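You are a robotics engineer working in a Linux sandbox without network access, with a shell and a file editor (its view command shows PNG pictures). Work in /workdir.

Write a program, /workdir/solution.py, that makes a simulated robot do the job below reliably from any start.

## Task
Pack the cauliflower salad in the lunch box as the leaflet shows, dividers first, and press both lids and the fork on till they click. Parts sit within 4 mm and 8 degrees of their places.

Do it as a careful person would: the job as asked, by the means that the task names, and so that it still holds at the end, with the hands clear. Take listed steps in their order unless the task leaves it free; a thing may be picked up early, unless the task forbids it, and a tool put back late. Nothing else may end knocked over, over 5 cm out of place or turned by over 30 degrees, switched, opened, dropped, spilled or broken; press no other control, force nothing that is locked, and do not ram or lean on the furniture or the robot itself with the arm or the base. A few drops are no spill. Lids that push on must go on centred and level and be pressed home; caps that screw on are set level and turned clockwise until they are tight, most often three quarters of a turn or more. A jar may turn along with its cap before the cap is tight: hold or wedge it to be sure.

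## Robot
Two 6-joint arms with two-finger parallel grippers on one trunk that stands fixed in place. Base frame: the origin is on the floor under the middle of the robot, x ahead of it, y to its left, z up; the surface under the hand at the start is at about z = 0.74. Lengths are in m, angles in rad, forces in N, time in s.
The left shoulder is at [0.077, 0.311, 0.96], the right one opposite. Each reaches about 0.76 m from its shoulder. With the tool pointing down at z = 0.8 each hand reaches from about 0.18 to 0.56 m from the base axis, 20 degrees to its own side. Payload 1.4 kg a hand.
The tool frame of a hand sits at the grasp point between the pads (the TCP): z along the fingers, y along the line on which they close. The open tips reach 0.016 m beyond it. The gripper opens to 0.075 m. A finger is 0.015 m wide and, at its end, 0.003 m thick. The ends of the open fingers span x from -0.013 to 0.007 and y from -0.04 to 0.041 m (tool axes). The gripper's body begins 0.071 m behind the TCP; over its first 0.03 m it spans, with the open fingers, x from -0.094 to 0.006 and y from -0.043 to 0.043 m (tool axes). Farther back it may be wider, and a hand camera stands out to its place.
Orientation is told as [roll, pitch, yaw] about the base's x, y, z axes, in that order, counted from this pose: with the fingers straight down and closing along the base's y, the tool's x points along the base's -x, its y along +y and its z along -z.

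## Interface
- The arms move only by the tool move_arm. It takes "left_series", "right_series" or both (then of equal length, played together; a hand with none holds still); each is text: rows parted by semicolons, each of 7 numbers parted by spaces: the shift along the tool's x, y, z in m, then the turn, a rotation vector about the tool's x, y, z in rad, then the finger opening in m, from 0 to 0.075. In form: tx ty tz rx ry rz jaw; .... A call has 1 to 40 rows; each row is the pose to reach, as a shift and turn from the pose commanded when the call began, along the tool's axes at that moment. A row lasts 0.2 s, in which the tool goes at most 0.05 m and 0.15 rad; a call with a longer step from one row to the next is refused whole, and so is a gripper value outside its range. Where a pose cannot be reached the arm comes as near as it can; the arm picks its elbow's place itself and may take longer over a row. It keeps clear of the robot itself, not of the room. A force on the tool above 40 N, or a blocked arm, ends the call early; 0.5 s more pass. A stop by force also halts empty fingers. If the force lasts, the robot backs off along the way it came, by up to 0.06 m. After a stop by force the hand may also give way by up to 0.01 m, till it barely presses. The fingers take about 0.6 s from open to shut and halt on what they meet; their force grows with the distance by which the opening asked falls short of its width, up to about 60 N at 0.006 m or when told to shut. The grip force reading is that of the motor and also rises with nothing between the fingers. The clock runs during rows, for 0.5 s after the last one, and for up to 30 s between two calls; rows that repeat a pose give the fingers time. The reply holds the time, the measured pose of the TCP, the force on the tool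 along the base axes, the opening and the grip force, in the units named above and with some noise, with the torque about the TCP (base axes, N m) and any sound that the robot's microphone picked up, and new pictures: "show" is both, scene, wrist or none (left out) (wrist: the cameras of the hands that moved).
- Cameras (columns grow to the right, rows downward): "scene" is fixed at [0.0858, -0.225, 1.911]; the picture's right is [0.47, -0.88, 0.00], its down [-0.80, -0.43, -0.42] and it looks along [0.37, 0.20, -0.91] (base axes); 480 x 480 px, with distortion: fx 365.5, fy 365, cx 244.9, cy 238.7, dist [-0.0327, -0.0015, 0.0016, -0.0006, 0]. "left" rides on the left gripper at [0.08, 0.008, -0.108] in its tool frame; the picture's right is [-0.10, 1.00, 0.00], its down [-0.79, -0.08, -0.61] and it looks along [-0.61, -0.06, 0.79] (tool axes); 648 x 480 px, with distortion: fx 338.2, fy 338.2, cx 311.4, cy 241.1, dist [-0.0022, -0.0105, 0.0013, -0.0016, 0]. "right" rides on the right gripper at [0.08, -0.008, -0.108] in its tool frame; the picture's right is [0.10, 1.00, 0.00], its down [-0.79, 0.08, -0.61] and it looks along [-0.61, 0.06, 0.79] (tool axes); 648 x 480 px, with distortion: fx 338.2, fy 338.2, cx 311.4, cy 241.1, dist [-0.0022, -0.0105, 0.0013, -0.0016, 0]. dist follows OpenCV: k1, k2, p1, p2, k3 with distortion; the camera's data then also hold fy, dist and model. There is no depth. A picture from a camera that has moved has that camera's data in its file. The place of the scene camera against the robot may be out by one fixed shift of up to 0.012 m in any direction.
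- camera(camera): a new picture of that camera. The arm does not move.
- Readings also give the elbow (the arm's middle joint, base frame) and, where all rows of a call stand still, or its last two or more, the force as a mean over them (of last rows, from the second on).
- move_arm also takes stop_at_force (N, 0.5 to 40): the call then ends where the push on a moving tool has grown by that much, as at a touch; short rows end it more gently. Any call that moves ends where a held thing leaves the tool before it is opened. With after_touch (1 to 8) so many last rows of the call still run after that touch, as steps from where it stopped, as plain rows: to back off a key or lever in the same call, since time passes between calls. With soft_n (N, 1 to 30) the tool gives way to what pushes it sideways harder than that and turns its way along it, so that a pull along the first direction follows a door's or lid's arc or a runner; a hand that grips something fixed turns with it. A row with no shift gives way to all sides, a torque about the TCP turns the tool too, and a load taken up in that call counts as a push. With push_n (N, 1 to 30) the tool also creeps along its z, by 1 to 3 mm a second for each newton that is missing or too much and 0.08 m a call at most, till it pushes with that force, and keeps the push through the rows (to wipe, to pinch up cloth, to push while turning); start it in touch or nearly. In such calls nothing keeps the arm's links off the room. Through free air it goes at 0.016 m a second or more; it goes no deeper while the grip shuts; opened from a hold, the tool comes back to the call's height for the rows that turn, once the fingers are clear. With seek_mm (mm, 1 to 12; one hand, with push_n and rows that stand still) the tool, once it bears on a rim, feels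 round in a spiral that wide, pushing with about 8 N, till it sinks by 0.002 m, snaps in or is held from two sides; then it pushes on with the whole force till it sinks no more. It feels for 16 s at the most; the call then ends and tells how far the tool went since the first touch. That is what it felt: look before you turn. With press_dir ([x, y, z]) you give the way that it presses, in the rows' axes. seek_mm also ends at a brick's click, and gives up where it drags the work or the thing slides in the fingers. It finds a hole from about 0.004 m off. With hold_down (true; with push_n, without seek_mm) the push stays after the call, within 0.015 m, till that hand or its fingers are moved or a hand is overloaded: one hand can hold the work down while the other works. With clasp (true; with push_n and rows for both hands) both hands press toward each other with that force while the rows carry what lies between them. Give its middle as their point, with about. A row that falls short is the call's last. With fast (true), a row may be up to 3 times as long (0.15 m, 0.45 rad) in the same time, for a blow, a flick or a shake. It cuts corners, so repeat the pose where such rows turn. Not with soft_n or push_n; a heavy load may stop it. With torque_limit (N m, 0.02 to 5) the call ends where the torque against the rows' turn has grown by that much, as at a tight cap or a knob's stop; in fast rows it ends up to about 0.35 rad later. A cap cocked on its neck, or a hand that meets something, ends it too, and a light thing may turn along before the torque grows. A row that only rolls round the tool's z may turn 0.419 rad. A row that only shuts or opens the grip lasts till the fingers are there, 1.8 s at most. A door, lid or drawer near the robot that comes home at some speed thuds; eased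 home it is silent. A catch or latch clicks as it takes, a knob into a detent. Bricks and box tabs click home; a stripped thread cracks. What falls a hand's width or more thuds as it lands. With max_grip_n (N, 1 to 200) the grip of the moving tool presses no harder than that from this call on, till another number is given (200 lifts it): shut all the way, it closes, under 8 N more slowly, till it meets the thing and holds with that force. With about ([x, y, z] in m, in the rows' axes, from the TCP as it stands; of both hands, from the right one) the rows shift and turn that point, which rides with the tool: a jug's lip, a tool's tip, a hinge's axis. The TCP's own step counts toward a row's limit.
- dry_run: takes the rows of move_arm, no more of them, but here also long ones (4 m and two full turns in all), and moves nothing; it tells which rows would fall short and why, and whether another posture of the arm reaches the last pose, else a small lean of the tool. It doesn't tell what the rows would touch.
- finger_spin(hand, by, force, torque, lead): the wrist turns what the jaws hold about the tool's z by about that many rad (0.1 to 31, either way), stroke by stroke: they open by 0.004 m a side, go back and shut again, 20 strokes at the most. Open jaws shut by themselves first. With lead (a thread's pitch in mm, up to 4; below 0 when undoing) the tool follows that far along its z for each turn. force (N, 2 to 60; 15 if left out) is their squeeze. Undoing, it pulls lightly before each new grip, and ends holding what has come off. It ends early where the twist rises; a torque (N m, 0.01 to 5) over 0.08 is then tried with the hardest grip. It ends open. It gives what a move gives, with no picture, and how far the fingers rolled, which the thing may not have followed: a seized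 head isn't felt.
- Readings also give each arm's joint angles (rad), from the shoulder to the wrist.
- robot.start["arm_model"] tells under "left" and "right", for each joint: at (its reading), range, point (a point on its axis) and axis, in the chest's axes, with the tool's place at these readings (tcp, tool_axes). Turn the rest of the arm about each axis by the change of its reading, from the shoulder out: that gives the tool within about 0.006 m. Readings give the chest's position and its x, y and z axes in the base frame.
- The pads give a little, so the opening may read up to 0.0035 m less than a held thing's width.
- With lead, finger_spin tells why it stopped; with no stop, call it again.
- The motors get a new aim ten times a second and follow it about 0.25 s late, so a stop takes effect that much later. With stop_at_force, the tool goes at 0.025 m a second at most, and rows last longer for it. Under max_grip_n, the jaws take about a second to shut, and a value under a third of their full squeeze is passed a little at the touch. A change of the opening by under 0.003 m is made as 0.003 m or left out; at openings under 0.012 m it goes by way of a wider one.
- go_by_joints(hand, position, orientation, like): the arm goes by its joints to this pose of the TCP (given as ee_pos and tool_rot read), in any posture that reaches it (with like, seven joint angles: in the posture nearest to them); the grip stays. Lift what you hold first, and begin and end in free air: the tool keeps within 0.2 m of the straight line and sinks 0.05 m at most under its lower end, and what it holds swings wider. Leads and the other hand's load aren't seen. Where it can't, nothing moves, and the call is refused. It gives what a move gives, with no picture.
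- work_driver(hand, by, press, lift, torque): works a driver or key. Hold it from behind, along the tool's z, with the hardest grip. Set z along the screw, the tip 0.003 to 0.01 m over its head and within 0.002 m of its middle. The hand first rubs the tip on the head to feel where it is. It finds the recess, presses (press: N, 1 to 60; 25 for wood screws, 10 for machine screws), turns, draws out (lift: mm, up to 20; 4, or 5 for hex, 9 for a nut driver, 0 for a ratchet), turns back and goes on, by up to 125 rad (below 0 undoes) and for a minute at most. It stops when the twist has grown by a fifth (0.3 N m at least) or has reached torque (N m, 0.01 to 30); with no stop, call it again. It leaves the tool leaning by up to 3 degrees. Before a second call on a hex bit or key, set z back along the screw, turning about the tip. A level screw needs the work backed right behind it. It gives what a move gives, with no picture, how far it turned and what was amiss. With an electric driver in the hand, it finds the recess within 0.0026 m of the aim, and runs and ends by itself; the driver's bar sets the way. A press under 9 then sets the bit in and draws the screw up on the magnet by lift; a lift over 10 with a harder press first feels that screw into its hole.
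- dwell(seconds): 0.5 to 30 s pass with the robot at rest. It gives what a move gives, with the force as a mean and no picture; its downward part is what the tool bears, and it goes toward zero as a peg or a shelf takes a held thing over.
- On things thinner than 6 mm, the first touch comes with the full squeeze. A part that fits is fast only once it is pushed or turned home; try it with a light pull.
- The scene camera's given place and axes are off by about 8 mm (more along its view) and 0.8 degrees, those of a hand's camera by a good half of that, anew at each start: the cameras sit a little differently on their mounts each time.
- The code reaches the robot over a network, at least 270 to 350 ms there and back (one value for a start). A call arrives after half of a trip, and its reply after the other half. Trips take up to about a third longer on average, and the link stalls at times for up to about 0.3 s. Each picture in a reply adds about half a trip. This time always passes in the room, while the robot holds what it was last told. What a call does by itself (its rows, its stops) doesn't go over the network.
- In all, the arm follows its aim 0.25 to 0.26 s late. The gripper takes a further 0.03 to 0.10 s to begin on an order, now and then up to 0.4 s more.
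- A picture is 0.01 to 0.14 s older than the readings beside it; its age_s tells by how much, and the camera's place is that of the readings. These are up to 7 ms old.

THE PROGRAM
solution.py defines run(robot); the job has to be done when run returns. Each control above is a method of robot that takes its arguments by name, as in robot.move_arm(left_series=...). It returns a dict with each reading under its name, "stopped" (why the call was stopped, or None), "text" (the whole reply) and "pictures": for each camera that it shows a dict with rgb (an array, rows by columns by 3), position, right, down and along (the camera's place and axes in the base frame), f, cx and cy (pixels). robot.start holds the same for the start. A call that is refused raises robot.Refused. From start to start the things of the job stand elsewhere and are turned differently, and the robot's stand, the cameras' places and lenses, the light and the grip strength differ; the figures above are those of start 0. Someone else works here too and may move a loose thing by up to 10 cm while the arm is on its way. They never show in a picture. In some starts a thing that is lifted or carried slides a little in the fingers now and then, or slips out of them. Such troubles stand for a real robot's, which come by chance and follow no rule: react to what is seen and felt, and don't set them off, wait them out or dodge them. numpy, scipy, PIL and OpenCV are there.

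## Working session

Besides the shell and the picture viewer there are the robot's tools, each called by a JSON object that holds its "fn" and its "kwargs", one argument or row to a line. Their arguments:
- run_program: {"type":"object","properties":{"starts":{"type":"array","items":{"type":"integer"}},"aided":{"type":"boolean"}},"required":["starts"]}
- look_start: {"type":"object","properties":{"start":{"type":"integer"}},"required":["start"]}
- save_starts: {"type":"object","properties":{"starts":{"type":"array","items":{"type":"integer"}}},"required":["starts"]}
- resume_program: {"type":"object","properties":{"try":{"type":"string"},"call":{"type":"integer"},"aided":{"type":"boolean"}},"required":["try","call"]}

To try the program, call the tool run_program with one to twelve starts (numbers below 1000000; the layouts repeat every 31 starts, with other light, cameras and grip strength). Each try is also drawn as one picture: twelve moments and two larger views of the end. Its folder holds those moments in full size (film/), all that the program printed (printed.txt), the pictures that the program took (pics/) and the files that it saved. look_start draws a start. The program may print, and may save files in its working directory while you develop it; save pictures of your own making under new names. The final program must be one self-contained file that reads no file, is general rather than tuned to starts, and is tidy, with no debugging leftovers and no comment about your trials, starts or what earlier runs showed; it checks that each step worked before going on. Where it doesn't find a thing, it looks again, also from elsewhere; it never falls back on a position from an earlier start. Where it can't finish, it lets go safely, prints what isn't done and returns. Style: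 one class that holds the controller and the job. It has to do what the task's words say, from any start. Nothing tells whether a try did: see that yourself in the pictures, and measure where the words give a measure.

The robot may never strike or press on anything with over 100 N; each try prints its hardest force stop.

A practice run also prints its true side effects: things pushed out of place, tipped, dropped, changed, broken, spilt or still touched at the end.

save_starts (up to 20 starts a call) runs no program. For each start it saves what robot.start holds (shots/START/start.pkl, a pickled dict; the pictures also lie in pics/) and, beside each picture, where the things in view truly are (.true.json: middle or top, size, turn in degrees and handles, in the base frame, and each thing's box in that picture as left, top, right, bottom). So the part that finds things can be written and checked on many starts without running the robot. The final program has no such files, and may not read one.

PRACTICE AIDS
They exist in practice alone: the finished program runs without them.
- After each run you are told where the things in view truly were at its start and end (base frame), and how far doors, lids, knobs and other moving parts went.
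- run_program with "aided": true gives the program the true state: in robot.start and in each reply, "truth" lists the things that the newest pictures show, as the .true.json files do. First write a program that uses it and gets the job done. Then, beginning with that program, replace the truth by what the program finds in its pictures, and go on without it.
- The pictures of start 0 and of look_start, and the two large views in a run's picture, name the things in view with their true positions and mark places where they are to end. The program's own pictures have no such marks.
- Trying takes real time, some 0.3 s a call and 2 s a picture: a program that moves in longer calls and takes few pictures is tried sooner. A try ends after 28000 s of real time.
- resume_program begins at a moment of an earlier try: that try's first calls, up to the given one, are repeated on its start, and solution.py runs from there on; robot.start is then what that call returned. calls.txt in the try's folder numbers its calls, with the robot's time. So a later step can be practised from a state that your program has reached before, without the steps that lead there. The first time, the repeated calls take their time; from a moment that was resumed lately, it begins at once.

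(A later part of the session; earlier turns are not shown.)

```bash
cd /workdir/dev; cat src/f_plan.py
```

```text
    # ------------------------------------------------------------------------------ planning

    def seat(self, kind, index):
        """The pose that a thing is to have in the end. The pot's lid goes where the pot stands."""
        pose = self.box @ kind.places[index]
        if kind is POT_LID:
            pose[:2, 3] = apply(self.of_kind(POT)[0].pose, POT.height * UP[None])[0, :2]
        return pose

    def appraise(self, arm, tools, jaw, blocks):
        """What it costs to work at each tool pose with this opening; infinite where it cannot be done,
        and more where the work has failed before."""
        room = np.minimum(self.reach(arm, tools), self.reach(arm, raised(tools, HOVER)))
        cost, ok = np.full(room.shape, np.inf), (room > 0) & (np.abs(tools[..., 2, 1]) < 0.9)
        free = np.concatenate([self.clearance(arm, batch, hand_points(jaw), blocks, 0.007)
                               for batch in np.array_split(tools[ok], 1 + ok.sum() // 1000)])
        slant = np.arccos(np.clip(-tools[ok][:, 2, 2], -1, 1))
        cost[ok] = (np.where(free > -0.001, ((0.007 - free) / 0.004) ** 2, np.inf) + ramp(room[ok], 0.2, 0)
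                    + 1.5 * np.maximum(slant - 0.35, 0)
                    + 4 * ramp(slant, 0.55, 0.95) * self.in_box(tools[ok][:, :3, 3]))
        for tool in self.shunned:
            alike = ramp((tools[..., :3, :3] * tool[:3, :3]).sum((-1, -2)), 2.4, 2.9)
            cost += alike * (length(tools[..., :3, 3] - tool[:3, 3]) < 0.015)
        return cost

    def cheapest(self, arm, thing, pose, grips, give=NO_SLACK, shove=NO_SLACK):
        """For each grip the least cost of having a thing at a pose, and the shove, turn and slack that
        give it. A steep slack is only for a thing that was taken lying at least as steep."""
        turns = frame(about(2, np.array(thing.kind.turns)))
        variants = (shove.poses[:, None, None] @ turns[:, None] @ give.poses).reshape(-1, 4, 4)
        extra = (shove.cost[:, None] + np.tile(give.cost, len(turns))).reshape(-1, 1)
        extra = np.where(variants[:, 2, 2:3] < np.minimum(0.6, -grips[:, 2, 2] - 0.05), np.inf, extra)
        blocks = thickened(self.obstacles(thing), apply(pose, UP[None] * thing.kind.height / 2)[0])
        cost = self.appraise(arm, (pose @ variants)[:, None] @ grips, thing.kind.width + 0.004, blocks) + extra
        return cost.min(0), variants[cost.argmin(0)]

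    def leeway(self, thing, index):
        """How the fingers may move a thing that is hard to get at as they take it: in the box they
        shove it toward its place, and on the lid they roll the fork."""
        if index is None or not self.in_box(middle_of(thing)):
            return NO_SLACK
        if thing.kind is FORK:
            return FORK.slacks[0]
        way = unit((self.seat(thing.kind, index)[:3, 3] - middle_of(thing)) * (1, 1, 0)) @ thing.pose[:3, :3]
        return Record(poses=frame(pos=np.outer(thing.kind.shoves, way)), cost=500 * np.array(thing.kind.shoves))

    def risk(self, thing, spots):
        """The risk, from 0 to 1, that a fallen thing goes over the table's front edge as it tumbles upright."""
        return has_fallen(thing) * ramp(spots[..., 0, 3] - self.board[0, 3] - TABLE_LOW[0], 0.13, 0.03)

    def spots(self, thing, count=8):
        """Free and level places on the table for a thing: first those that both arms reach best, and
        last those that are risky or where the work has failed before."""
        low, high = self.board[:2, 3] + TABLE_LOW + 0.015, self.board[:2, 3] + TABLE_HIGH - 0.015
        yaws = np.arange(4) * np.pi / 2 if len(thing.kind.turns) <= 2 else [0]
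        x, y, yaw = grid(np.arange(low[0], high[0], 0.02), np.arange(-0.4, 0.4, 0.02), yaws).T
        poses = frame(about(2, yaw), np.c_[x, y, 0 * x + TABLE + 0.01])
        points = apply(poses, thing.kind.edges * (1, 1, 0))
        height, step = self.ground(points)
        blocks = [block for block in self.obstacles(thing) if block.half[2] > BOARD.half[2] or block.half[0] < 0.1]
        blocks += [solid(self.box, BOX_SIZE), *carried(self.board, thing.kind.decoys)]
        room = nearest(points, blocks, 0.05).min(1)
        usable = ((points[..., :2] > low) & (points[..., :2] < high)).all((1, 2)) & (room > 0.012)
        usable &= (np.ptp(height, axis=1) == 0) & (step.min(1) > 0.006)
        poses[:, 2, 3] = height[:, 0]
        rank = np.max([length(poses[:, :3, 3] - shoulder) for shoulder in SHOULDER.values()], 0) - 2 * room
        rank += 0.3 * self.risk(thing, poses)
        for tool in self.shunned:
            rank += 0.1 * (length(poses[:, :2, 3] - tool[:2, 3]) < 0.045)
        chosen = []
        for i in np.nonzero(usable)[0][np.argsort(rank[usable])]:
            if all(np.hypot(x[i] - x[j], y[i] - y[j]) > 0.05 or yaw[i] != yaw[j] for j in chosen):
                chosen.append(i)
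            if len(chosen) == count * len(yaws):
                break
        return poses[chosen]

    def plan(self, thing, index):
        """The cheapest first leg toward a place in the box: straight there, or to a spot on the table
        from which either hand takes the thing anew. With no place given, a leg to such a spot.
        None if there is no way."""
        kind = thing.kind
        ways = kind.fallen_holds if kind.fallen_holds and has_fallen(thing) else kind.holds
        grips, own = ways.poses, ways.cost
        takes = [self.cheapest(arm, thing, thing.pose, grips, shove=self.leeway(thing, index)) for arm in self.arms]
        leaves = [0 * own if index is None else
                  self.cheapest(arm, thing, self.seat(kind, index), grips, kind.slacks[index])[0] for arm in self.arms]

        def legs(spot, ends, rest):
            for arm, (take, turns), end in zip(self.arms, takes, ends):
                i = np.argmin(own + take + end)
                yield Record(arm=arm, hold=grips[i], turn=turns[i], spot=spot, cost=own[i] + take[i] + end[i] + rest)

        best = min(legs(None, leaves, np.inf if index is None else 0), key=lambda leg: leg.cost)
        least = RELAY + min((own + take).min() for take, _ in takes) + min((own + leave).min() for leave in leaves)
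        for spot in self.spots(thing) if kind is not DIVIDER else ():
            if best.cost > least + 0.1:
                there = [self.cheapest(arm, thing, spot, grips, kind.table_slack)[0] for arm in self.arms]
                rest = min((own + self.cheapest(arm, thing, spot, grips)[0] + leave).min()
                           for arm, leave in zip(self.arms, leaves)) + RELAY + 3 * self.risk(thing, spot)
                best = min(best, *legs(spot, there, rest), key=lambda leg: leg.cost)
        return best if np.isfinite(best.cost) else None

    def opening(self, thing, tool, width):
        """The opening that leaves the fingers as clear of the thing as of all that they open toward."""
        jaws = np.minimum(width + np.arange(0.004, 0.025, 0.001), OPEN)
        blocks = thickened(self.obstacles(thing), tool[:3, 3])
        points = apply(tool, np.array([hand_points(jaw) for jaw in jaws]))
        gaps = np.minimum(points[..., 2] - TABLE, nearest(points, blocks, 0.05))
        nearing = gaps < gaps[0] - 0.04 * (jaws - jaws[0])[:, None]
        return jaws[np.argmax(np.minimum((jaws - width) / 2, np.where(nearing, gaps, np.inf).min(1)))]

    # ------------------------------------------------------------------------------ taking and leaving

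    def line_up(self, arm, goal, entry, lever):
        """Sinks to the entry height over a pose of the tool, a little aside if that is clearer of the
        rims on the way. Tells whether it got there."""
        asides = frame(pos=grid(*[np.linspace(-0.004, 0.004, 5)] * 2, [0]))
        ways = asides[:, None] @ self.above(arm, goal, np.linspace(entry, max(entry, 0.04), 5))
        room = self.clearance(arm, ways, self.bulk(arm), thickened(self.obstacles(arm.held), goal[:3, 3]), 0.008)
        aside = asides[np.argmin(((0.008 - room) ** 2).sum(1) + 0.5 * length(asides[:, :3, 3]) ** 2)]
        for height in [height for height in (0.058, 0.035) if height > entry + 0.005] + [entry]:
            stage = aside @ self.above(arm, goal, height)
            self.creep(arm, stage, lever)
        if self.held_up(arm, stage) and self.creep(arm, stage, lever) and self.held_up(arm, stage):
            return False
        self.settle(arm, self.above(arm, goal, entry), lever)
        return True

    def lower(self, arm, goal, heights, lever):
        """Sinks through these heights over a pose unless it is held up. Tells how far above the pose the tool ends."""
        for stage in self.above(arm, goal, heights):
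            self.creep(arm, stage, lever, free=False)
            if length(offset(self.tool(arm), stage)[:3]) > 0.0025:
                self.creep(arm, stage, lever, free=False)
            if self.tool(arm)[2, 3] > stage[2, 3] + 0.006:
                break
        return self.tool(arm)[2, 3] - goal[2, 3]

    def pick(self, thing, leg):
        """Takes a thing up as planned. Tells whether it is in the hand."""
        arm, kind = leg.arm, thing.kind
        planned = thing.pose @ leg.turn @ leg.hold
        if not self.travel(arm, self.above(arm, planned, HOVER)):
            return False
        view = self.look(arm)
        if self.in_box(middle_of(thing)):
            self.follow_box(view)
        thing.sure = self.confirm(thing, [view])
        goal = thing.pose @ leg.turn @ leg.hold
        if not thing.sure or length(offset(goal, planned)[:3]) > 0.012 or self.reach(arm, goal) < -0.015:
            return False
        jaw = self.opening(thing, goal, kind.width)
        self.set_jaw(arm, jaw)
        down = self.line_up(arm, goal, 0.02, 0.04) and self.lower(arm, goal, (0.01, 0), 0.04) < 0.005
        if down:
            self.set_jaw(arm, 0, max_grip_n=kind.squeeze)
        if not down or abs(arm.width - kind.width) > 0.006:
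            self.set_jaw(arm, jaw)
            self.rise(arm)
            thing.sure = False
            return False
        # The fingers centre the thing between them and turn it square to them.
        meant, thing.pose = inverse(leg.hold), thing.pose @ leg.turn
        miss = offset(inverse(self.tool(arm)) @ thing.pose, meant) * (1, 0, 1, 0, 1, 0)
        arm.held, arm.grip = thing, inverse(moved(meant, miss))
        foot = thing.pose[:3, 3]
        if kind is DIVIDER and not self.in_box(foot) and foot[2] > self.ground(foot)[0] + 0.002:
            self.room = self.room + carried(thing.pose, [RACK])
        self.rise(arm)
        return arm.held is not None

    def check_grip(self, arm, view):
        """Corrects where the held thing sits in the fingers. If it has swung round between them,
        that counts as a slip."""
        thing, tool, best = arm.held, self.tool(arm), None
        for slide, swing in [(0, 0), *thing.kind.slips]:
            guess = tool @ frame(about(1, swing), PAD + (slide, 0, 0)) @ frame(pos=-PAD) @ inverse(arm.grip)
            spread = [0.003, 0.0007, 0.003, 0.005, 0.03, 0.005]
            found = fit([view], guess, thing.kind.held_parts, spread, (20, 12, 6, 4), axes=tool[:3, :3])
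            found.score = found.share * float(ramp(found.seen, 0.1, 0.3)) - 0.15 * bool(swing) - 4 * abs(slide)
            best = found if best is None or found.score > best.score else best
        self.last_grip = best
        if best.score > 0.25:
            arm.slipped |= length(offset(best.pose @ arm.grip, tool)[3:]) > 0.15
            arm.grip = inverse(best.pose) @ tool
        thing.pose = tool @ inverse(arm.grip)

    def put(self, arm, spot, index):
        """Sets the held thing down on a spot, or else at its place. Tells whether it did."""
        thing, kind, doubt = arm.held, arm.held.kind, True
        for _ in range(4):
            target, give = (self.seat(kind, index), kind.slacks[index]) if spot is None else (spot, kind.table_slack)
            cost, (variant,) = self.cheapest(arm, thing, target, arm.grip[None], give)
            planned = target @ variant @ arm.grip
            there = np.isfinite(cost[0]) and self.travel(arm, raised(planned, HOVER))
            if not np.isfinite(cost[0]) or not arm.held:
                return False
            if not there:
                self.shunned.append(planned)
                continue
            view = self.look(arm)
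            self.check_grip(arm, view)
            if spot is None:
                if not self.follow_box(view) and doubt:
                    doubt = False
                    self.recover_box(self.other(arm))
                    if not arm.held:
                        return False
                    continue
                target = self.seat(kind, index)
            if length(offset(target @ variant @ arm.grip, planned) * (1, 1, 1, 0.1, 0.1, 0.1)) < 0.012:
                return self.set_down(arm, target, variant, index if spot is None else None)
        return False

    def waiting_pose(self, arm, goal):
        """Where the tool waits over a goal: for a divider, on the shoulder's arc through the gate."""
        if arm.held.kind is not DIVIDER:
            return raised(goal, arm.held.kind.descent[0])
        q = self.joints(arm, raised(goal, GATE))
        if np.isfinite(q).all():
            q[1] += np.clip(self.tool(arm)[2, 3] - goal[2, 3] - GATE, 0.01, 0.022) / jacobian(arm.side, q)[2, 1]
        return true_tool(arm.side, arm.errors, q if np.isfinite(q).all() else arm.q)

    def aim_over(self, arm, index, variant, lever, recheck):
        """Lines the held thing up over its place by sight."""
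        thing, kind = arm.held, arm.held.kind
        for _ in range(3):
            view = self.look(arm)
            if recheck:
                self.check_grip(arm, view)
            seen, wanted = self.follow_box(view), self.waiting_pose(arm, self.seat(kind, index) @ variant @ arm.grip)
            miss = length((apply(thing.pose, kind.edges) - apply(wanted @ inverse(arm.grip), kind.edges))[:, :2]).mean()
            if miss < 0.001 or not self.settle(arm, wanted, lever) or not seen or arm.slipped:
                break

    def slot_in(self, arm, goal, heights, lever):
        """Like lower, for a divider. Joints that start off together stick and slip unevenly, so the
        shoulder alone takes it through the gate."""
        self.swing(arm, goal[2, 3] + GATE - 0.013 - self.tool(arm)[2, 3])
        short = self.tool(arm)[2, 3] - goal[2, 3]
        return short if short > GATE - 0.004 else self.lower(arm, goal, heights, lever)

    def set_down(self, arm, target, variant, index):
        """Lowers the held thing and lets it go. If it is held up over its place, it is lifted and offered anew."""
        thing, kind = arm.held, arm.held.kind
        lever = length(apply(inverse(arm.grip), kind.edges)).max()
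        nudges, slotted = kind.nudges if index is not None else [(0, 0)], kind is DIVIDER and index is not None
        for tries, nudge in enumerate(nudges):
            pose = shift(*nudge, 0 if index is None else kind.rest) @ variant
            goal = target @ pose @ arm.grip
            if tries:
                tool = self.tool(arm)
                self.creep(arm, raised(tool, goal[2, 3] + kind.descent[0] + 0.003 - tool[2, 3]), lever, free=False)
            elif not self.line_up(arm, goal, kind.descent[0], lever):
                break
            if not arm.slipped and index is not None:
                self.aim_over(arm, index, pose, lever, tries > 0 or slotted)
                target = self.seat(kind, index)
                goal = target @ pose @ arm.grip
            short = 1 if arm.slipped else (self.slot_in if slotted else self.lower)(arm, goal, kind.descent[1:], lever)
            if index is not None and not self.clicked and short < 0.011 and (short > 0.003 or kind.free):
                self.settle(arm, goal, lever, free=False)
                short = self.tool(arm)[2, 3] - goal[2, 3]
            home = short < (0.003 if kind.press and tries < len(nudges) - 1 else 0.005)
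            if kind is FORK and index is not None:      # it would roll over on the lip of its clip
                home &= abs((self.tool(arm) - goal)[:3, 3] @ target[:3, 1]) < 0.002
            if home and kind is POT_LID and index is not None and not arm.slipped and not self.clicked:
                self.check_grip(arm, self.look(arm))
                home = length((self.tool(arm) - goal)[:2, 3]) < 0.005
            if arm.slipped:
                break
            if home or self.clicked:
                self.release(arm)
                thing.pose = target @ level(0, 0, 0, yaw_of(variant))
                return True
            if slotted and tries and short < GATE - 0.012:      # it is askew in the fingers, and jams
                break
        self.shunned.append(goal)
        self.rise(arm, max(target[2, 3] + HOVER - thing.pose[2, 3], 0.03) if arm.held else HOVER)
        return False

    def release(self, arm):
        """Opens the fingers, wider if the thing is tilted and needs room to right itself, and lifts them."""
        thing, tool, arm.held = arm.held, self.tool(arm), None
        width = max(arm.width + 0.001, thing.kind.width - 0.001)
        swing = 1.5 * thing.kind.height * abs(thing.pose[:2, 2] @ tool[:2, 1])
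        self.set_jaw(arm, self.opening(thing, tool, width + swing))
        if arm.width < arm.jaw - 0.001:     # the fingers are wedged between walls, and would lift the box
            self.set_jaw(arm, (width + arm.width) / 2)
        self.rise(arm, plumb=abs(tool[2, 1]) < 0.3)

    def straighten(self, arm):
        """Sets the held divider square in the fingers: they hold it lightly and stand it on the table.
        As one end may hang low, it goes there high above all else."""
        thing, lever = arm.held, 0.1
        self.rise(arm, 0.04)
        for spot in self.spots(thing, 20) if arm.held else ():
            cost, (variant,) = self.cheapest(arm, thing, spot, arm.grip[None])
            goal, down = spot @ variant @ arm.grip, False
            if np.isfinite(cost[0]) and self.travel(arm, raised(goal, HOVER + 0.04), 0.045):
                down = self.lower(arm, goal, (0.07, 0.04, 0.02, 0), lever) < 0.035 and arm.held
                if down:
                    self.set_jaw(arm, 0, max_grip_n=4)
                    self.settle(arm, raised(goal, -0.003), lever, free=False)
                    self.set_jaw(arm, 0, max_grip_n=DIVIDER.squeeze)
                    arm.grip = inverse(level(*thing.pose[:2, 3], spot[2, 3], yaw_of(thing.pose))) @ self.tool(arm)
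                self.rise(arm, HOVER + 0.02)
            if down or not arm.held:
                return

    def set_aside(self, arm):
        """Leaves the held thing on a free spot of the table."""
        thing = arm.held
        for spot in self.spots(thing, 20):
            if not arm.held or self.put(arm, spot, None):
                break
        thing.sure = False

    def let_go(self, arm):
        """Frees the hand: on a free spot if there is one, else on whatever is below it."""
        self.set_aside(arm)
        if arm.held:
            start = self.tool(arm)
            path = line(start, raised(start, TABLE - arm.held.pose[2, 3]), step=0.005)
            self.drive(arm, path[np.logical_and.accumulate(self.reach(arm, path) > -0.02)], stop_at_force=12)
        if arm.held:
            self.release(arm)

    def side_strokes(self, thing, index):
        """Paths on which the backs of the shut fingers push a thing toward its place, and their cost."""
        way, gap = PUSHES[:, :3, 1], (self.seat(thing.kind, index) - thing.pose)[:3, 3] * (1, 1, 0)
        along = way @ gap
        side, miss = np.sign(along), length(gap - along[:, None] * way)
        stops = np.array([-0.004 * side, 0.4 * along, along, -0.001 * side]) - side * (thing.kind.width / 2 + 0.005)
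        return frame(pos=top_of(thing) + stops[..., None] * way) @ PUSHES, np.where(miss < 0.0025, 1000 * miss, np.inf)

    def top_strokes(self, thing, index):
        """Paths on which a fingertip on top of a thing draws it into the open, or toward its place if it
        could not be taken there either, and their cost. One that may roll is touched behind its top."""
        ways = ring(0.028, 0)[::5] @ self.box[:3, :3].T
        room = nearest(middle_of(thing) + ways, self.obstacles(thing), 0.05)
        way, rolls, pose = ways[room.argmax()], thing.kind is FLORET or has_fallen(thing), thing.pose
        thing.pose = frame(pos=0.7 * way) @ pose
        helps = room.max() > 0.015 and (rolls or self.plan(thing, index))
        thing.pose = pose
        if not helps:
            gap = (self.seat(thing.kind, index) - pose)[:3, 3] * (1, 1, 0)
            way = gap + 0.006 * unit(gap)       # the soft arm loses that much of a stroke
        touches = top_of(thing) + np.outer((-0.007,) if rolls else (0, 0.01, -0.01), unit(way))
        paths = frame(pos=np.array([touches, touches + (1 + 0.25 * rolls) * way]))[:, :, None] @ PUSHES
        cost = 2 * (1 - np.abs(PUSHES[:, :3, 1] @ unit(way))) + 100 * length(touches - touches[0])[:, None]
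        return paths.reshape(2, -1, 4, 4), np.inf if rolls and not helps else cost.ravel()

    def slide(self, thing, index, strokes):
        """Slides a thing over the box's floor on the best of these strokes. Tells whether there was one."""
        paths, extra = strokes(thing, index)
        blocks = thickened(self.obstacles(thing), middle_of(thing))
        costs = [2 * self.appraise(arm, paths, 0, blocks).max(0) + extra for arm in self.arms]
        side, best = np.unravel_index(np.argmin(costs), np.shape(costs))
        arm = self.arms[side]
        if not np.isfinite(costs[side][best]) or not self.travel(arm, raised(paths[0, best], HOVER)):
            return False
        self.set_jaw(arm, 0)
        view = self.look(arm)
        if self.follow_box(view) and self.confirm(thing, [view]):
            start, *stops = strokes(thing, index)[0][:, best]
            if self.line_up(arm, start, 0.02, 0.04) and self.lower(arm, start, (0.01, 0), 0.04) < 0.018:
                for stop in stops:
                    self.creep(arm, stop, 0.04, free=False)
                thing.pose = frame(pos=(self.tool(arm) - start)[:3, 3] * (1, 1, 0)) @ thing.pose
            self.rise(arm)
        thing.sure, thing.tries = False, thing.tries + 1
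        return True

    def press(self, thing):
        """Presses on a thing with the fingertips, harder and harder, till it clicks."""
        jaw, point = thing.kind.press
        heading, lean = grid((0, np.pi) if jaw else ROUND, np.arange(-0.2, 0.92, 0.05)).T
        tips = np.c_[np.where(lean > 0, 0.007, -0.005), 0 * lean, 0.016 + 0 * lean]
        holds = frame(attitude(heading, lean), point) @ frame(pos=-tips)
        costs = []
        for arm in self.arms:
            tools = thing.pose @ holds
            room = np.minimum(self.reach(arm, tools), self.reach(arm, raised(tools, HOVER)))
            free = self.clearance(arm, tools, hand_points(jaw), self.obstacles(thing), 0.01)
            cost = ramp(room, 0.4, 0) + np.abs(lean - 0.1) - 50 * free
            costs.append(np.where((room > 0.05) & (free > 0), cost, np.inf))
        side, best = np.unravel_index(np.argmin(costs), np.shape(costs))
        arm = self.arms[side]
        if not np.isfinite(costs[side][best]) or not self.travel(arm, raised(thing.pose @ holds[best], HOVER)):
            return
        self.set_jaw(arm, jaw)
        view = self.look(arm)
        self.follow_box(view)
        if not self.confirm(thing, [view], 0.03) or self.misplacement(thing, thing.place) > 1.2:
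            return
        goal = raised(level(*thing.pose[:3, 3], yaw_of(thing.pose)) @ holds[best], -0.002)
        self.line_up(arm, goal, 0.012, 0.03)
        self.lower(arm, goal, (0,), 0.03)
        tip = apply(forward(arm.side, arm.q), tips[best][None])[0]
        rest, per_newton = arm.aim, -jacobian(arm.side, arm.q, tip)[2] / JOINT_STIFFNESS
        for force in range(4, 40, 3):
            stopped = self.play(arm, [rest + force * per_newton] * 3, jaw)
            self.last_force = force
            if stopped or self.clicked or arm.force[2] > 33:
                break
        if not stopped:
            self.play(arm, [rest + force * per_newton / 2, rest, rest], jaw)
        self.rise(arm)
```

View /workdir/runs/058_start25/film.png

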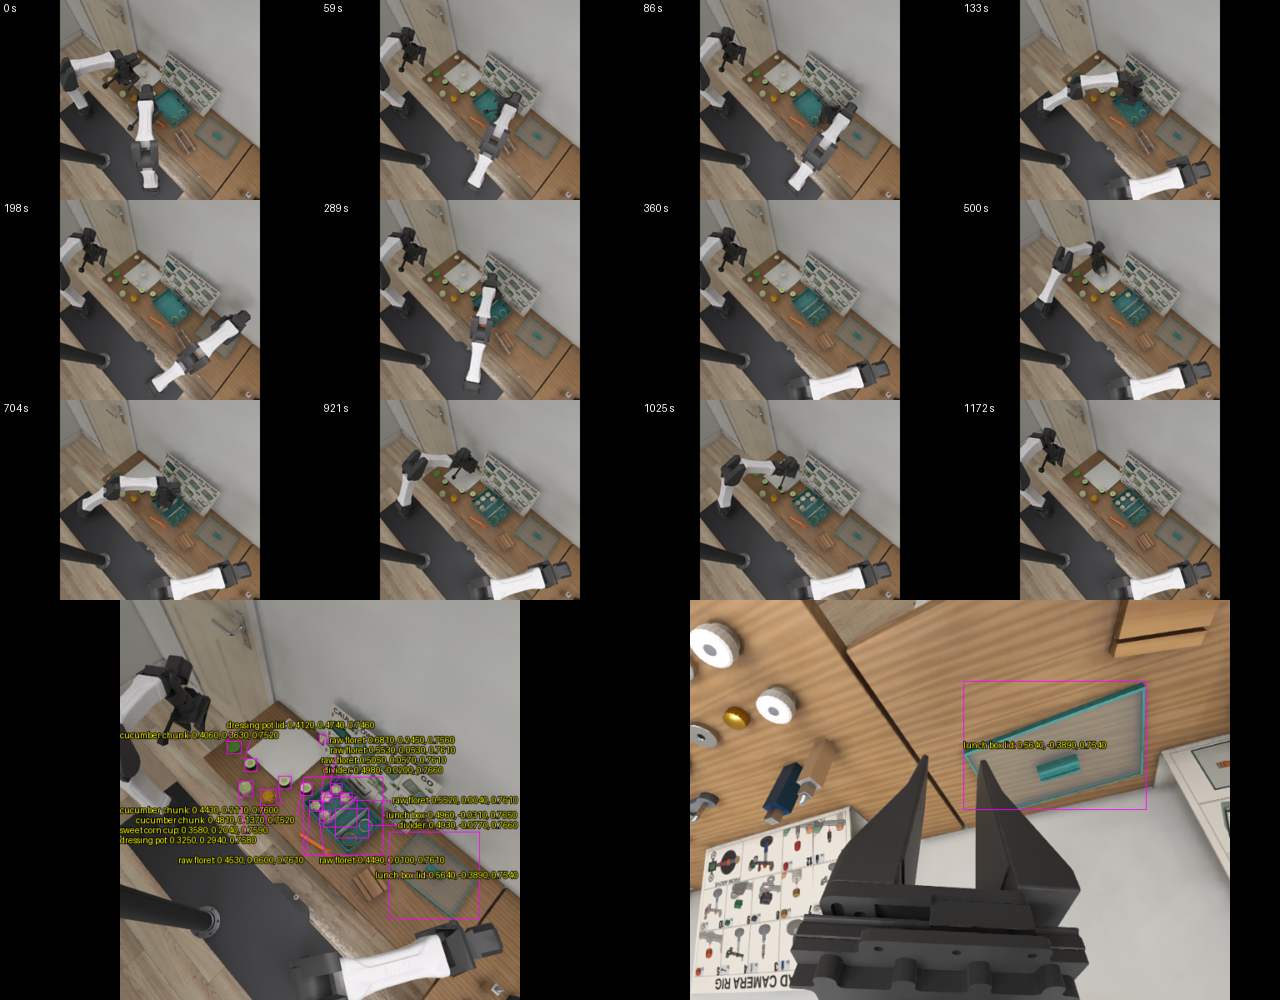

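```bash
cd /workdir/dev; cat src/g_job.py; cat src/c_things.py
```

```text
    # ------------------------------------------------------------------------------ the job

    def misplacement(self, thing, index):
        """How far a thing is from a place, as a share of the 4 mm and 8 degrees that are allowed.
        A divider is judged by its ends, which have to be between the ribs."""
        kind = thing.kind
        gap = inverse(self.seat(kind, index)) @ thing.pose
        turns = np.abs((yaw_of(gap) - np.array(kind.turns) + np.pi) % (2 * np.pi) - np.pi)
        turn = 0 if len(turns) > 2 else turns.min()
        x, y, z = apply(gap, UP[None] * kind.height / 2)[0]
        away = abs(y) + turn * PLATE_BODY.half[0] if kind is DIVIDER else np.hypot(x, y)
        return max(away / 0.004, (z - kind.height / 2) / 0.005, np.hypot(tilt_of(gap), turn) / np.radians(8))

    def next_move(self, kind):
        """The thing to be packed next and the number of its place. What lies amiss in the box comes
        first, and places at the walls come before those in the middle."""
        own = self.of_kind(kind)
        free = [i for i in range(len(kind.places)) if i not in [thing.place for thing in own]]
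        loose = [thing for thing in own if thing.place is None]
        moves = [(thing, i) for thing in loose if self.in_box(middle_of(thing)) for i in free]
        if moves:
            return min(moves, key=lambda move: (kind.places[move[1]][0, 3] == 0,
                                                length(self.seat(kind, move[1])[:3, 3] - middle_of(move[0]))))
        return min(loose, key=lambda thing: thing.tries + length(middle_of(thing) - self.box[:3, 3])), free[0]

    def advance(self, thing, index):
        """Brings a thing one step nearer to its place: by a push if that is enough, else in the fingers."""
        kind, boxed, self.clicked = thing.kind, self.in_box(middle_of(thing)), False
        amiss = self.misplacement(thing, index)
        if not kind.press and amiss < self.allowance(thing):
            thing.place, thing.fast = index, kind is DIVIDER
            return
        leg = self.plan(thing, index)
        pushable = kind is CUCUMBER and boxed and tilt_of(thing.pose) < 0.06
        if pushable and (not leg or amiss < 4 and thing.tries < 8) and self.slide(thing, index, self.side_strokes):
            return
        if leg:
            self.carry(thing, index, leg)
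        elif kind.press and amiss < 1.2:
            self.fasten(thing, index)
        elif kind.free and amiss < 0.9:     # within the tolerance, and there is no sure way to do better
            thing.place, thing.tries = index, max(thing.tries, 5)
        else:
            if boxed and kind.free:
                self.free_up(thing, index)
            thing.sure, thing.tries = False, thing.tries + 1

    def free_up(self, thing, index):
        """Helps the fingers to get at a thing in the box. A neighbour is taken out again, or the thing
        is drawn into the open, which may tip an upright floret and is a last resort for that."""
        if thing.kind is CUCUMBER and thing.tries % 10 < 8 and self.slide(thing, index, self.top_strokes):
            return
        others = [other for other in self.of_kind(thing.kind) if other is not thing and self.in_box(middle_of(other))]
        for other in sorted(others, key=lambda other: length(middle_of(other) - middle_of(thing))):
            leg = length(middle_of(other) - middle_of(thing)) < 0.08 and self.plan(other, None)
            if leg:
                other.place = None
                self.carry(other, None, leg)
                return
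        if has_fallen(thing) or thing.tries > 4:
            self.slide(thing, index, self.top_strokes)

    def deliver(self, arm, spot, index):
        """Tries more than one way of setting the held thing down. Tells whether one worked."""
        kind, grip = arm.held.kind, arm.grip
        for tries in range(1 if spot is not None else 7 if kind is DIVIDER else 2):
            if tries and kind is DIVIDER:
                self.follow_box(self.look(arm))
                arm.grip = grip
                self.straighten(arm)
            if arm.held and self.put(arm, spot, index):
                return True
            if not arm.held:
                break
        return False

    def carry(self, thing, index, leg):
        """Carries a thing along one leg, and checks how it has come to rest."""
        kind, boxed, fallen = thing.kind, self.in_box(middle_of(thing)), has_fallen(thing)
        meant = thing.pose @ leg.turn @ leg.hold
        picked = self.pick(thing, leg)
        thing.tries += bool(boxed or not picked)
        if not picked:
            self.shunned.append(meant)
            return
        arm = leg.arm
        if not self.deliver(arm, leg.spot, index):
            thing.tries += 1
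            if arm.held:
                self.let_go(arm)
        elif leg.spot is not None:
            thing.sure = not fallen and self.confirm(thing, [self.look(arm)])
        elif kind.press:
            self.fasten(thing, index)
        else:
            view, thing.place = self.look(arm), index
            if not (self.follow_box(view) and self.confirm(thing, [view]) and self.misplacement(thing, index) < 0.6):
                self.inspect([thing])
            if kind is DIVIDER and thing.place is not None:
                thing.fast, thing.pose = True, self.seat(kind, index)

    def fasten(self, thing, index):
        """Presses home a thing that lies on its place, unless it has clicked already."""
        thing.place = index
        if not self.clicked and (thing.kind is not FORK or self.inspect([thing])):
            self.press(thing)
        if self.clicked:
            thing.fast, thing.sure, thing.pose = True, True, self.seat(thing.kind, index)
        else:
            thing.place, thing.sure = None, False

    @staticmethod
    def allowance(thing):
        """The misplacement that passes. It leaves room for errors of measurement, less after each try."""
        return min(0.72 + 0.04 * thing.tries, 1.0)

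    def inspect(self, things):
        """Measures packed things from three sides; those that are amiss count as loose again."""
        views = self.look_around(np.mean([middle_of(thing) for thing in things], 0))
        for thing in things:
            thing.sure = self.confirm(thing, views, 0.03)
            if thing.sure and thing.kind in (FLORET, FORK):     # one that has fallen over looks much the same
                pose = self.examine(thing.kind, thing.pose, views, self.screens(thing)).pose
                if tilt_of(pose) > (0.5 if thing.kind is FLORET else min(0.3 + 0.1 * thing.tries, 0.8)):
                    thing.pose = pose
            if not thing.sure or self.misplacement(thing, thing.place) > self.allowance(thing):
                thing.place = None
        return all(thing.place is not None for thing in things)

    def pack(self, kind):
        for _ in range(10 * len(kind.places) + 10):
            own = self.of_kind(kind)
            doubtful = [thing for thing in self.things
                        if not thing.sure and (thing.kind is kind or self.in_box(middle_of(thing)))]
            if self.missing(kind) and all(thing.place is not None for thing in own):
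                self.survey()
                if self.missing(kind):
                    raise RuntimeError(f"a {kind.name} was not found")
            elif doubtful:
                self.study(doubtful[0])
            elif any(thing.place is None for thing in own):
                self.advance(*self.next_move(kind))
            elif not kind.free or self.inspect(own):
                return
        raise RuntimeError(f"a {kind.name} is not in its place")

    def prepare(self):
        self.locate_box()
        for arm in (self.right, self.left):
            self.calibrate(arm)
        self.sightings = []
        self.survey()

    def review(self):
        """Measures the loose food once more before the lid shuts it in, and repacks what has shifted."""
        for kind in (FLORET, CUCUMBER):
            for thing in self.of_kind(kind):
                thing.tries = max(thing.tries, 2)
            self.pack(kind)

    def work(self):
        try:
            self.prepare()
            for kind in STEPS:
                if kind is BOX_LID:
                    self.review()
                self.pack(kind)
        except (RuntimeError, ValueError, IndexError, cv2.error, self.robot.Refused) as trouble:
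            print("Stopped:", trouble)
        for arm in self.arms:
            if arm.held:
                self.let_go(arm)
            self.park(arm)
        undone = [kind.name for kind in STEPS
                  if sum(thing.place is not None for thing in self.of_kind(kind)) < len(kind.places)]
        print("Not done: " + ", ".join(undone) if undone else "The lunch box is packed and shut, with the fork on it.")


# ---------------------------------------------------------------------------------- the things

def ring(radius, z, x=0.0, y=0.0):
    around = np.linspace(0, 2 * np.pi, 40, endpoint=False)
    return np.c_[x + radius * np.cos(around), y + radius * np.sin(around), z + 0 * around]


def rounded(size, corner, z, inset=0.0):
    """A level rectangle with rounded corners."""
    arcs = ring(corner - inset, z)
    arcs[:, :2] += np.sign(arcs[:, :2] + 1e-9) * (np.array(size[:2]) / 2 - corner)
    return arcs


def lathe(*profile):
    """Corners of a round body from pairs of radius and height in mm."""
    return np.vstack([ring(radius / 1000, z / 1000) for radius, z in profile])


def prism(*layers):
    """Corners of a body that is mirrored in y, from lists of x, half width and z in mm."""
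    return np.vstack([grid(xs, [-half, half], zs) for xs, half, zs in layers]) / 1000


def cylinder(diameter, height, foot=0.0):
    return solid(shift(z=foot), (diameter, diameter, height), diameter / 2)


def face(name, height, x, y=None):
    """The patch of colour by which a thing is first found: a disc, or a strip if it has two sizes."""
    return Record(colour=name, height=height, size=(x, y or x), corner=0.0 if y else x / 2)


BOX_SIZE = (0.162, 0.236, 0.05)
BOX_WALL = 0.003
BOX_FLOOR = 0.004
BOX_SHELL = part(np.vstack([rounded(BOX_SIZE, 0.0074, z, inset) for z, inset in
                            ((0.001, 0.0025), (0.003, 0.001), (0.048, 0), (0.0493, 0.0005), (0.05, 0.0018))]),
                 "teal", 0.005, above=0.006)
BOX_WALLS = [solid(shift(x=s * (BOX_SIZE[0] - BOX_WALL) / 2), (BOX_WALL, *BOX_SIZE[1:])) for s in (1, -1)] + \
            [solid(shift(y=s * (BOX_SIZE[1] - BOX_WALL) / 2), (BOX_SIZE[0], BOX_WALL, BOX_SIZE[2])) for s in (1, -1)]
FAR_RING, NEAR_RING = (0.0386, -0.0811), (-0.0391, -0.0811)
BOX_RINGS = [part(np.vstack([ring(0.0244, z, *middle) for z in (0.005, 0.0117)]),
                  "not teal", 0.005, above=0.011, behind=BOX_WALLS)
             for middle in (FAR_RING, NEAR_RING)]
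BOX_SOCKETS = [solid(shift(*middle), (0.0488, 0.0488, 0.0117), 0.0244) for middle in (FAR_RING, NEAR_RING)]
SLOTS = (0.01125, -0.04575)
BOX_RIBS = [solid(shift(x, y), (0.006, 0.009, 0.044)) for x in (0.075, -0.075) for y in SLOTS]
GATE = 0.043        # a divider this far above its place is between the box's rim and the tops of the ribs
PLATE = prism(([-77.5, 77.5], 1.5, [2, 42]), ([-75.5, 75.5], 0.9, [0, 44]))
PLATE_BODY = solid(np.eye(4), (0.155, 0.003, 0.044))
FILLED_SLOTS = [part(PLATE + (0, y, BOX_FLOOR), "white", 0.005, above=0.007, weight=0.35, behind=BOX_WALLS + BOX_RIBS)
                for y in SLOTS]

# The workstation, from the middle of its cutting board.
BOARD = solid(np.eye(4), (0.232, 0.232, 0.008))
BOARD_TOP = part(prism(([-116, 116], 116, [7.5])), "white", 0.005)
BOARD_FACE = face("white", 0.008, 0.21, 0.21)
TABLE_LOW, TABLE_HIGH = np.array([-0.256, -0.9]), np.array([0.142, 0.224])
LEAFLET = solid(frame(about(1, 0.17), (0.054, -0.338, 0)) @ shift(x=0.05), (0.1, 0.428, 0.305))
WALL = solid(shift(0.199, 0, -0.1), (0.1, 3.0, 1.5))
ROBOT_BODY = [solid(shift(0.045, 0, 0.77), (0.26, 0.86, 0.092)), solid(shift(0.01, 0, 0.86), (0.2, 0.76, 1.0))]

PAD = np.array([-0.0015, 0.0, 0.008])       # where the fingers bear on a thing, in the tool frame
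LEANS = np.arange(-0.39, 0.92, 0.13)
ROUND = np.arange(24) * np.pi / 12


def rolled(height, *angles):
    """Poses of a thing of this height that is rolled about its middle."""
    return shift(z=height / 2) @ frame(about(0, np.array(angles, float))) @ shift(z=-height / 2)


def toppled(tilt, height, middle):
    """Poses of a round thing that has fallen over; a point on its axis, at middle, then lies at this height."""
    return frame(about(2, ROUND[::3]) @ about(1, tilt), height * UP) @ shift(z=-middle)


def holds(height, headings=(0.0,), leans=LEANS, rolls=(0.0,), offsets=(0.0,), sides=rolled(0, 0)):
    """Ways to grip a thing from these sides, as poses of the tool in the thing's frame, and their cost.
    Fingers that lean far aim a little short and low."""
    along, heading, lean, roll = grid(offsets, headings, leans, rolls).T
    rot = attitude(heading, lean, roll)
    aim = np.c_[along - 0.004 * ramp(lean, 0.65, 0.9), 0 * along, height - 0.009 * ramp(lean, 1.15, 1.55)]
    return Record(poses=(sides[:, None] @ frame(rot, aim - rot @ PAD)).reshape(-1, 4, 4),
                  cost=np.tile(np.abs(roll) + 20 * np.abs(along - offsets[0]), len(sides)))


def slack(radius, rolls=(0.0,), pitches=(0.0,), drops=(0.0,)):
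    """Poses from which a flat-bottomed thing comes down on its place when it is let go, and their cost."""
    roll, pitch, drop = grid(rolls, pitches, drops).T
    edge = frame(pos=radius * unit(np.c_[pitch, -roll, 0 * roll]))
    tilt = frame(about(1, pitch) @ about(0, roll))
    return Record(poses=frame(pos=np.outer(drop, UP)) @ edge @ tilt @ inverse(edge),
                  cost=4 * np.hypot(roll, pitch) + 10 * (np.hypot(roll, pitch) > 1) + 90 * drop)


def either(first, second):
    return Record(poses=np.vstack([first.poses, second.poses]), cost=np.r_[first.cost, second.cost])


NO_SLACK = slack(0)
# Poses of the shut fingers for a push, from the top of a thing.
PUSHES = holds(-0.003, np.radians(range(0, 360, 5)), np.arange(-0.39, 0.92, 0.04)).poses


def kind(name, parts, bodies, places, **more):
    """What the program knows of one kind of thing.

    parts, held_parts: its outline, standing and in the fingers
    bodies, screens: the solids that keep the hand off, and that hide what is behind it
    places: x, y, z and yaw in the box's frame
    free: whether it stands at its place with nothing to guide or hold it
    spills: whether it has to be kept level
    face, inside: its first sign in the pictures, and points with the colour that they show
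    decoys: solids, from the board, in which other things look like it
    turns: the yaws at which it looks the same
    falls: the poses in which it may lie when it has fallen over
    width, squeeze, holds, fallen_holds: how it is gripped
    slips: how far it may have slid and swung between the fingers
    shoves: how far the fingers may move it as they take it in the box
    slacks, table_slack: how it may be let go at each place, and on the table
    rest: how far above its place it is let go
    descent: the heights above that through which it sinks, from the one at which it is lined up
    nudges: the shifts with which it is offered, one for each try
    press: the opening and the point at which it is pressed home
    """
    outer = np.vstack([piece.corners for piece in parts])
    edges = outer[::3]
    if len(outer) <= 60:
        edges = np.vstack([np.linspace(a, b, 6) for a in outer[::2] for b in outer[1::3]])
    usual = dict(held_parts=parts, screens=bodies, free=False, spills=False, turns=ROUND, falls=(), fallen_holds=None,
                 shoves=(0.0,), slacks=[NO_SLACK] * len(places), table_slack=NO_SLACK, rest=0.0, descent=(0.012, 0),
                 nudges=np.zeros((2, 2)), press=None, slips=(), decoys=[LEAFLET])
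    return Record(name=name, parts=parts, bodies=bodies, places=[level(*place) for place in places], edges=edges,
                  height=outer[:, 2].max(), **{**usual, **more})


FORK_HANDLE, FORK_HEAD = solid(shift(x=-0.0205), (0.1, 0.014, 0.012)), solid(shift(x=0.051), (0.04, 0.022, 0.003))
LID_CLIP = solid(shift(z=0.012), (0.025, 0.06, 0.017))
LID_FRAME = [solid(shift(x=s * 0.082), (0.014, 0.252, 0.012)) for s in (1, -1)] + \
            [solid(shift(y=s * 0.119), (0.178, 0.014, 0.012)) for s in (1, -1)]
RACK = solid(shift(z=-0.005), (0.09, 0.05, 0.018))

DIVIDER = kind(
    "divider",
    [part(PLATE, "white", 0.004, above=0.016, weight=0.4)],
    [PLATE_BODY], [(0, y, BOX_FLOOR) for y in SLOTS],
    held_parts=[part(PLATE, "white", 0.004, weight=0.4)] +
               [part(prism(([x], 0.8, [z])), "white", 0.0008, behind=[PLATE_BODY])
                for x, z in grid((-77.5, 77.5), (2, 42))],
    face=face("white", 0.042, 0.14, 0.004), inside=[spot(prism((range(-70, 71, 10), 0, [25, 35])), "white")],
    decoys=[LEAFLET, solid(np.eye(4), (0.26, 0.26, 0.1))], turns=(0, np.pi),
    width=0.003, squeeze=60, holds=holds(0.032, offsets=(-0.014, -0.028, -0.042)), slips=grid((0.0025, -0.0025), [0]),
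    descent=(0.057, 0.015, 0), nudges=np.array([(0, 0), (-1, -0.7), (-1, 0.7)]) / 1000)
FLORET = kind(
    "floret",
    [part(lathe((16.8, 17), (18.8, 19.3), (19.5, 23), (18.4, 26.2), (11, 32), (7, 33.3)),
          "cream", weight=0.15, rough=0.001)],
    [cylinder(0.04, 0.028)], [(x, y, BOX_FLOOR) for x in (0.051, -0.051, 0) for y in (0.08925, 0.03925)],
    face=face("cream", 0.024, 0.028),
    inside=[spot(lathe((6, 24), (12, 22)), "cream"),
            spot(lathe((7, 2), (8, 6)), "stalk", -0.4, 0.6, behind=[cylinder(0.038, 0.011, foot=0.015)])],
    width=0.04, squeeze=5, holds=holds(0.022, rolls=(0, -0.1, 0.1, -0.2, 0.2, -0.45, 0.45)),
    fallen_holds=holds(0.022, (np.pi / 2,), (0.0,), (0, -0.2, 0.2, -0.45, 0.45),
                       sides=rolled(0.044, *np.linspace(-2, 2, 31))),
    slacks=[slack(0.01, drops=(0, 0.005))] * 6, shoves=(0, 0.002, 0.004, 0.006, 0.009),
    table_slack=slack(0.01, rolls=(0, 1.1, -1.1)),
    free=True, rest=0.0015, falls=toppled(1.13, 0.0195, 0.02))
CUCUMBER = kind(
    "cucumber chunk",
    [part(lathe((20.3, 24)), "pale green", weight=0.25),
     part(lathe((20.3, 0.5), (20.3, 24)), "cucumber", 0.004, weight=0.15)],
    [cylinder(0.041, 0.024)], [(x, -0.0172, BOX_FLOOR) for x in (0.051, -0.051, 0)],
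    face=face("cucumber", 0.024, 0.028),
    inside=[spot(lathe((14, 24)), "pale green", 0.05, 0.3, behind=[cylinder(0.042, 0.026)]),
            spot(lathe((20, 8), (20, 16)), "dark green", 0.05, 0.3, behind=[cylinder(0.042, 0.024)])],
    width=0.041, squeeze=6, holds=holds(0.022, leans=np.arange(-0.39, 1.6, 0.065)),
    slacks=[slack(0.02, rolls, drops=(0, 0.006, 0.012, 0.018)) for rolls in [(0, -0.1, 0.1, -0.19, 0.19)] * 2 + [(0,)]],
    table_slack=slack(0.02, pitches=(0, 0.2, 0.4, 0.6, 0.8)),
    free=True, rest=0.0015, falls=toppled(np.pi / 2, 0.0205, 0.0144))
CORN_CUP = kind(
    "corn cup",
    [part(lathe((19.4, 0.5), (26.8, 37.5), (26.3, 38.5)), "yellow", weight=0.25)],
    [cylinder(0.053, 0.038)], [(*NEAR_RING, BOX_FLOOR)],
    face=face("yellow", 0.034, 0.04), inside=[spot(lathe((8, 34), (18, 34)), "yellow")],
    width=0.053, squeeze=6, holds=holds(0.037, leans=LEANS[2:]), spills=True)
POT = kind(
    "dressing pot",
    [part(lathe((20, 0.5), (22.4, 20), (22.4, 36.5)), "pot", above=0.012, weight=0.25)],
    [cylinder(0.045, 0.037)], [(*FAR_RING, BOX_FLOOR)],
    face=face("pale green", 0.035, 0.028),
    inside=[spot(lathe((12, 35)), "pale green", 0.05, 0.3), spot(lathe((22, 25)), "pot")],
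    width=0.045, squeeze=6, holds=holds(0.033, leans=LEANS[2:]), spills=True)
POT_LID = kind(
    "dressing pot lid",
    [part(lathe((25.8, 0.3), (25.8, 11), (24.8, 12)), "green", weight=0.3)],
    [cylinder(0.052, 0.012)], [(*FAR_RING, 0.032)],
    face=face("green", 0.012, 0.04), inside=[spot(lathe((8, 12), (20, 12)), "green")],
    width=0.052, squeeze=8, holds=holds(0.0135, leans=np.arange(-0.39, 1.35, 0.13), sides=rolled(0.012, 0, np.pi)),
    table_slack=slack(0.026, pitches=(0, 0.2, -0.2, 0.4, -0.4, 1.15, -1.15), drops=(0, 0.025, 0.035, 0.045)),
    slips=grid([0], (-0.2, -0.4, 0.4)),     # with its wall in shadow it looks as if it had swung by 0.2
    descent=(0.013, 0), press=(0.0, (0, 0, 0.012)),
    nudges=np.array([(0, 0), (2.5, 0), (-2.5, 0), (0, 2.5), (0, -2.5), (0, 0)]) / 1000)
BOX_LID = kind(
    "lunch box lid",
    [part(prism(([-85, 85], 122, [0.3, 11.5])), "teal", 0.005, weight=0.5),
     part(prism(([-12.5, 12.5], 30, [13, 26.5]), ([-11, 11], 30, [29])), "teal", weight=0.3)],
    [solid(np.eye(4), (0.17, 0.244, 0.012)), LID_CLIP], [(0, 0, 0.041)], screens=LID_FRAME + [LID_CLIP],
    face=face("teal", 0.022, 0.018, 0.05), inside=[spot(grid([-0.008, 0, 0.008], [-0.02, 0, 0.02], [0.025]), "teal")],
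    width=0.06, squeeze=30, holds=holds(0.026), turns=(0, np.pi), rest=0.001, press=(OPEN, (0, 0, 0.012)))
FORK = kind(
    "fork",
    [part(prism(([-70.5, 29.5], 7, [0, 11.7])), "orange", weight=0.3, behind=[FORK_HEAD]),
     part(prism(([29.5], 7, [0, 2.5]), ([41], 11.5, [0, 2.5]), ([70.5], 10.5, [0, 2])),
          "orange", weight=0.3, behind=[FORK_HANDLE])],
    [FORK_HANDLE, FORK_HEAD], [(0, -0.0057, 0.065, -np.pi / 2)],
    face=face("orange", 0.006, 0.13, 0.01), inside=[spot(prism((range(-65, 30, 6), 2, [8])), "orange")],
    falls=np.vstack([level(0, 0, 0, turn) @ rolled(0.0117, 0.45, -0.45, np.pi / 2, -np.pi / 2, np.pi)
                     for turn in (0, np.pi)]),
    width=0.014, squeeze=20, turns=(0,),
    holds=holds(0.0135, headings=(0, np.pi), offsets=(-0.055,), sides=rolled(0.0117, *ROUND[::6])),
    slacks=[slack(0.007, rolls=(0, -0.07, 0.07, -0.14, 0.14, -0.21, 0.21))],
    table_slack=either(slack(0.007, rolls=(0, 0.5, -0.5, 0.68, -0.68, np.pi), drops=(0, 0.004, 0.008, 0.012)),
                       slack((0.07, 0.007, 0), rolls=(0, 0.5, -0.5), pitches=(1.3,), drops=(0.006,))),
    rest=0.001, descent=(0.01, 0), nudges=np.zeros((4, 2)), press=(0.0, (-0.006, 0, 0.012)))

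SHUT_BOX = [Record(**{**vars(piece), "corners": apply(BOX_LID.places[0], piece.corners)}) for piece in BOX_LID.parts]
STEPS = (DIVIDER, FLORET, CUCUMBER, CORN_CUP, POT, POT_LID, BOX_LID, FORK)


def middle_of(thing):
    return apply(thing.pose, UP[None] * thing.kind.height / 2)[0]


def has_fallen(thing):
    return tilt_of(thing.pose) > 0.5


def top_of(thing):
    """The point over the middle of a thing's outline, at its greatest height."""
    points = apply(thing.pose, thing.kind.edges)
    return np.r_[points[:, :2].mean(0), points[:, 2].max()]
```

```bash
cd /workdir; ls runs/058_start25/pics | grep png | tail -60 | tr '\n' ' '; tail -70 runs/058_start25/calls.txt | cut -c1-150; cat dev/harness.py | head -80
```

```text
434_left.png 437_left.png 439_left.png 441_left.png 443_left.png 445_left.png 447_left.png 449_left.png 451_left.png 453_left.png 455_left.png 457_left.png 459_left.png 462_left.png 464_left.png 466_left.png 468_left.png 470_left.png 472_left.png 474_left.png 476_left.png 478_left.png 480_left.png 482_left.png 484_left.png 486_left.png 489_left.png 491_left.png 493_left.png 495_left.png 497_left.png 499_left.png 501_left.png 503_left.png 505_left.png 507_left.png 509_left.png 511_left.png 513_left.png 516_left.png 518_left.png 520_left.png 522_left.png 524_left.png 526_left.png 528_left.png 530_left.png 532_left.png 534_left.png 536_left.png 538_left.png 540_left.png 542_left.png 545_left.png 547_left.png 549_left.png 551_left.png 553_left.png 555_left.png 557_left.png 436 1022.5 s camera
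437 1025.1 s move_arm
438 1025.5 s camera
439 1030.9 s move_arm
440 1031.4 s camera
441 1034.9 s move_arm
442 1035.2 s camera
443 1037.9 s move_arm
444 1038.3 s camera
445 1043.6 s move_arm
446 1043.9 s camera
447 1047.4 s move_arm
448 1047.8 s camera
449 1050.5 s move_arm
450 1050.8 s camera
451 1056.1 s move_arm
452 1056.5 s camera
453 1060.0 s move_arm
454 1060.3 s camera
455 1063.0 s move_arm
456 1063.4 s camera
457 1068.8 s move_arm
458 1069.1 s camera
459 1072.6 s move_arm
460 1073.0 s camera
461 1075.7 s move_arm
462 1076.0 s camera
463 1081.4 s move_arm
464 1081.8 s camera
465 1085.2 s move_arm
466 1085.6 s camera
467 1088.2 s move_arm
468 1088.6 s camera
469 1094.0 s move_arm
470 1094.3 s camera
471 1097.8 s move_arm
472 1098.2 s camera
473 1100.8 s move_arm
474 1101.2 s camera
475 1106.8 s move_arm
476 1107.1 s camera
477 1110.6 s move_arm
478 1111.0 s camera
479 1113.7 s move_arm
480 1114.1 s camera
481 1119.4 s move_arm
482 1119.9 s camera
483 1123.4 s move_arm
484 1123.8 s camera
485 1126.5 s move_arm
486 1126.8 s camera
487 1132.4 s move_arm
488 1132.7 s camera
489 1136.2 s move_arm
490 1136.5 s camera
491 1139.2 s move_arm
492 1139.6 s camera
493 1144.9 s move_arm
494 1145.3 s camera
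495 1148.7 s move_arm
496 1149.1 s camera
497 1151.9 s move_arm
498 1152.3 s camera
499 1159.0 s move_arm
500 1159.3 s camera
501 1162.8 s move_arm
502 1163.2 s camera
503 1165.9 s move_arm
504 1166.3 s camera
505 1172.0 s move_arm
"""Development only: records every call, and keeps checkpoints for resume_program."""
import pickle,sys,os,time,traceback,cv2,numpy as np
np.set_printoptions(precision=4,suppress=True,linewidth=170)
class Rec:
    def __init__(s,robot):
        s.r=robot;s.Refused=robot.Refused;s.start=robot.start;s.n=0;s.f=open('log.pkl','wb');s.truth=robot.start.get('truth');s.put('start',{},robot.start);s.last=robot.start
    def put(s,name,kw,r):
        r=dict(r);r['pictures']={k:{**p,'rgb':cv2.imencode('.png',p['rgb'],[cv2.IMWRITE_PNG_COMPRESSION,1])[1]} for k,p in (r.get('pictures') or {}).items()}
        pickle.dump((name,kw,r),s.f);s.f.flush()
    def __getattr__(s,name):
        def call(**kw):
            r=getattr(s.r,name)(**kw);s.n+=1;s.put(name,kw,r);s.last=r
            if r.get('truth'): s.truth=r['truth']
            notes=[l for l in r['text'].split('\n') if l and not l.startswith(('left_','right_','chest','time','stops so','left joints allow','right joints allow'))]
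            if notes and name!='camera': print('   !',s.n,name,notes)
            return r
        return call
def load(path):
    out=[]
    with open(path+'/log.pkl','rb') as f:
        while True:
            try: out.append(pickle.load(f))
            except EOFError: return out
def decode(r):
    r=dict(r);r['pictures']={k:{**p,'rgb':cv2.imdecode(p['rgb'],1)} for k,p in r['pictures'].items()};return r
class Replay:
    def __init__(s,path,at=0): s.L=load(path);s.start=decode(s.L[0][2]);s.n=at;s.Refused=KeyError;s.truth=None
    def __getattr__(s,name):
        def call(**kw):
            s.n+=1;assert s.L[s.n][0]==name,(s.n,name,s.L[s.n][0]);r=decode(s.L[s.n][2]);s.truth=r.get('truth') or s.truth;s.last=r;return r
        return call
def sheet(ims,cols,path='/workdir/dev/a.png',flip=True):
    ims=[np.clip(i[::-1,::-1] if flip else i,0,255).astype(np.uint8) for i in ims];ims+=[ims[0]*0]*(-len(ims)%cols)
    cv2.imwrite(path,np.vstack([np.hstack(ims[r:r+cols]) for r in range(0,len(ims),cols)])[...,::-1])
```

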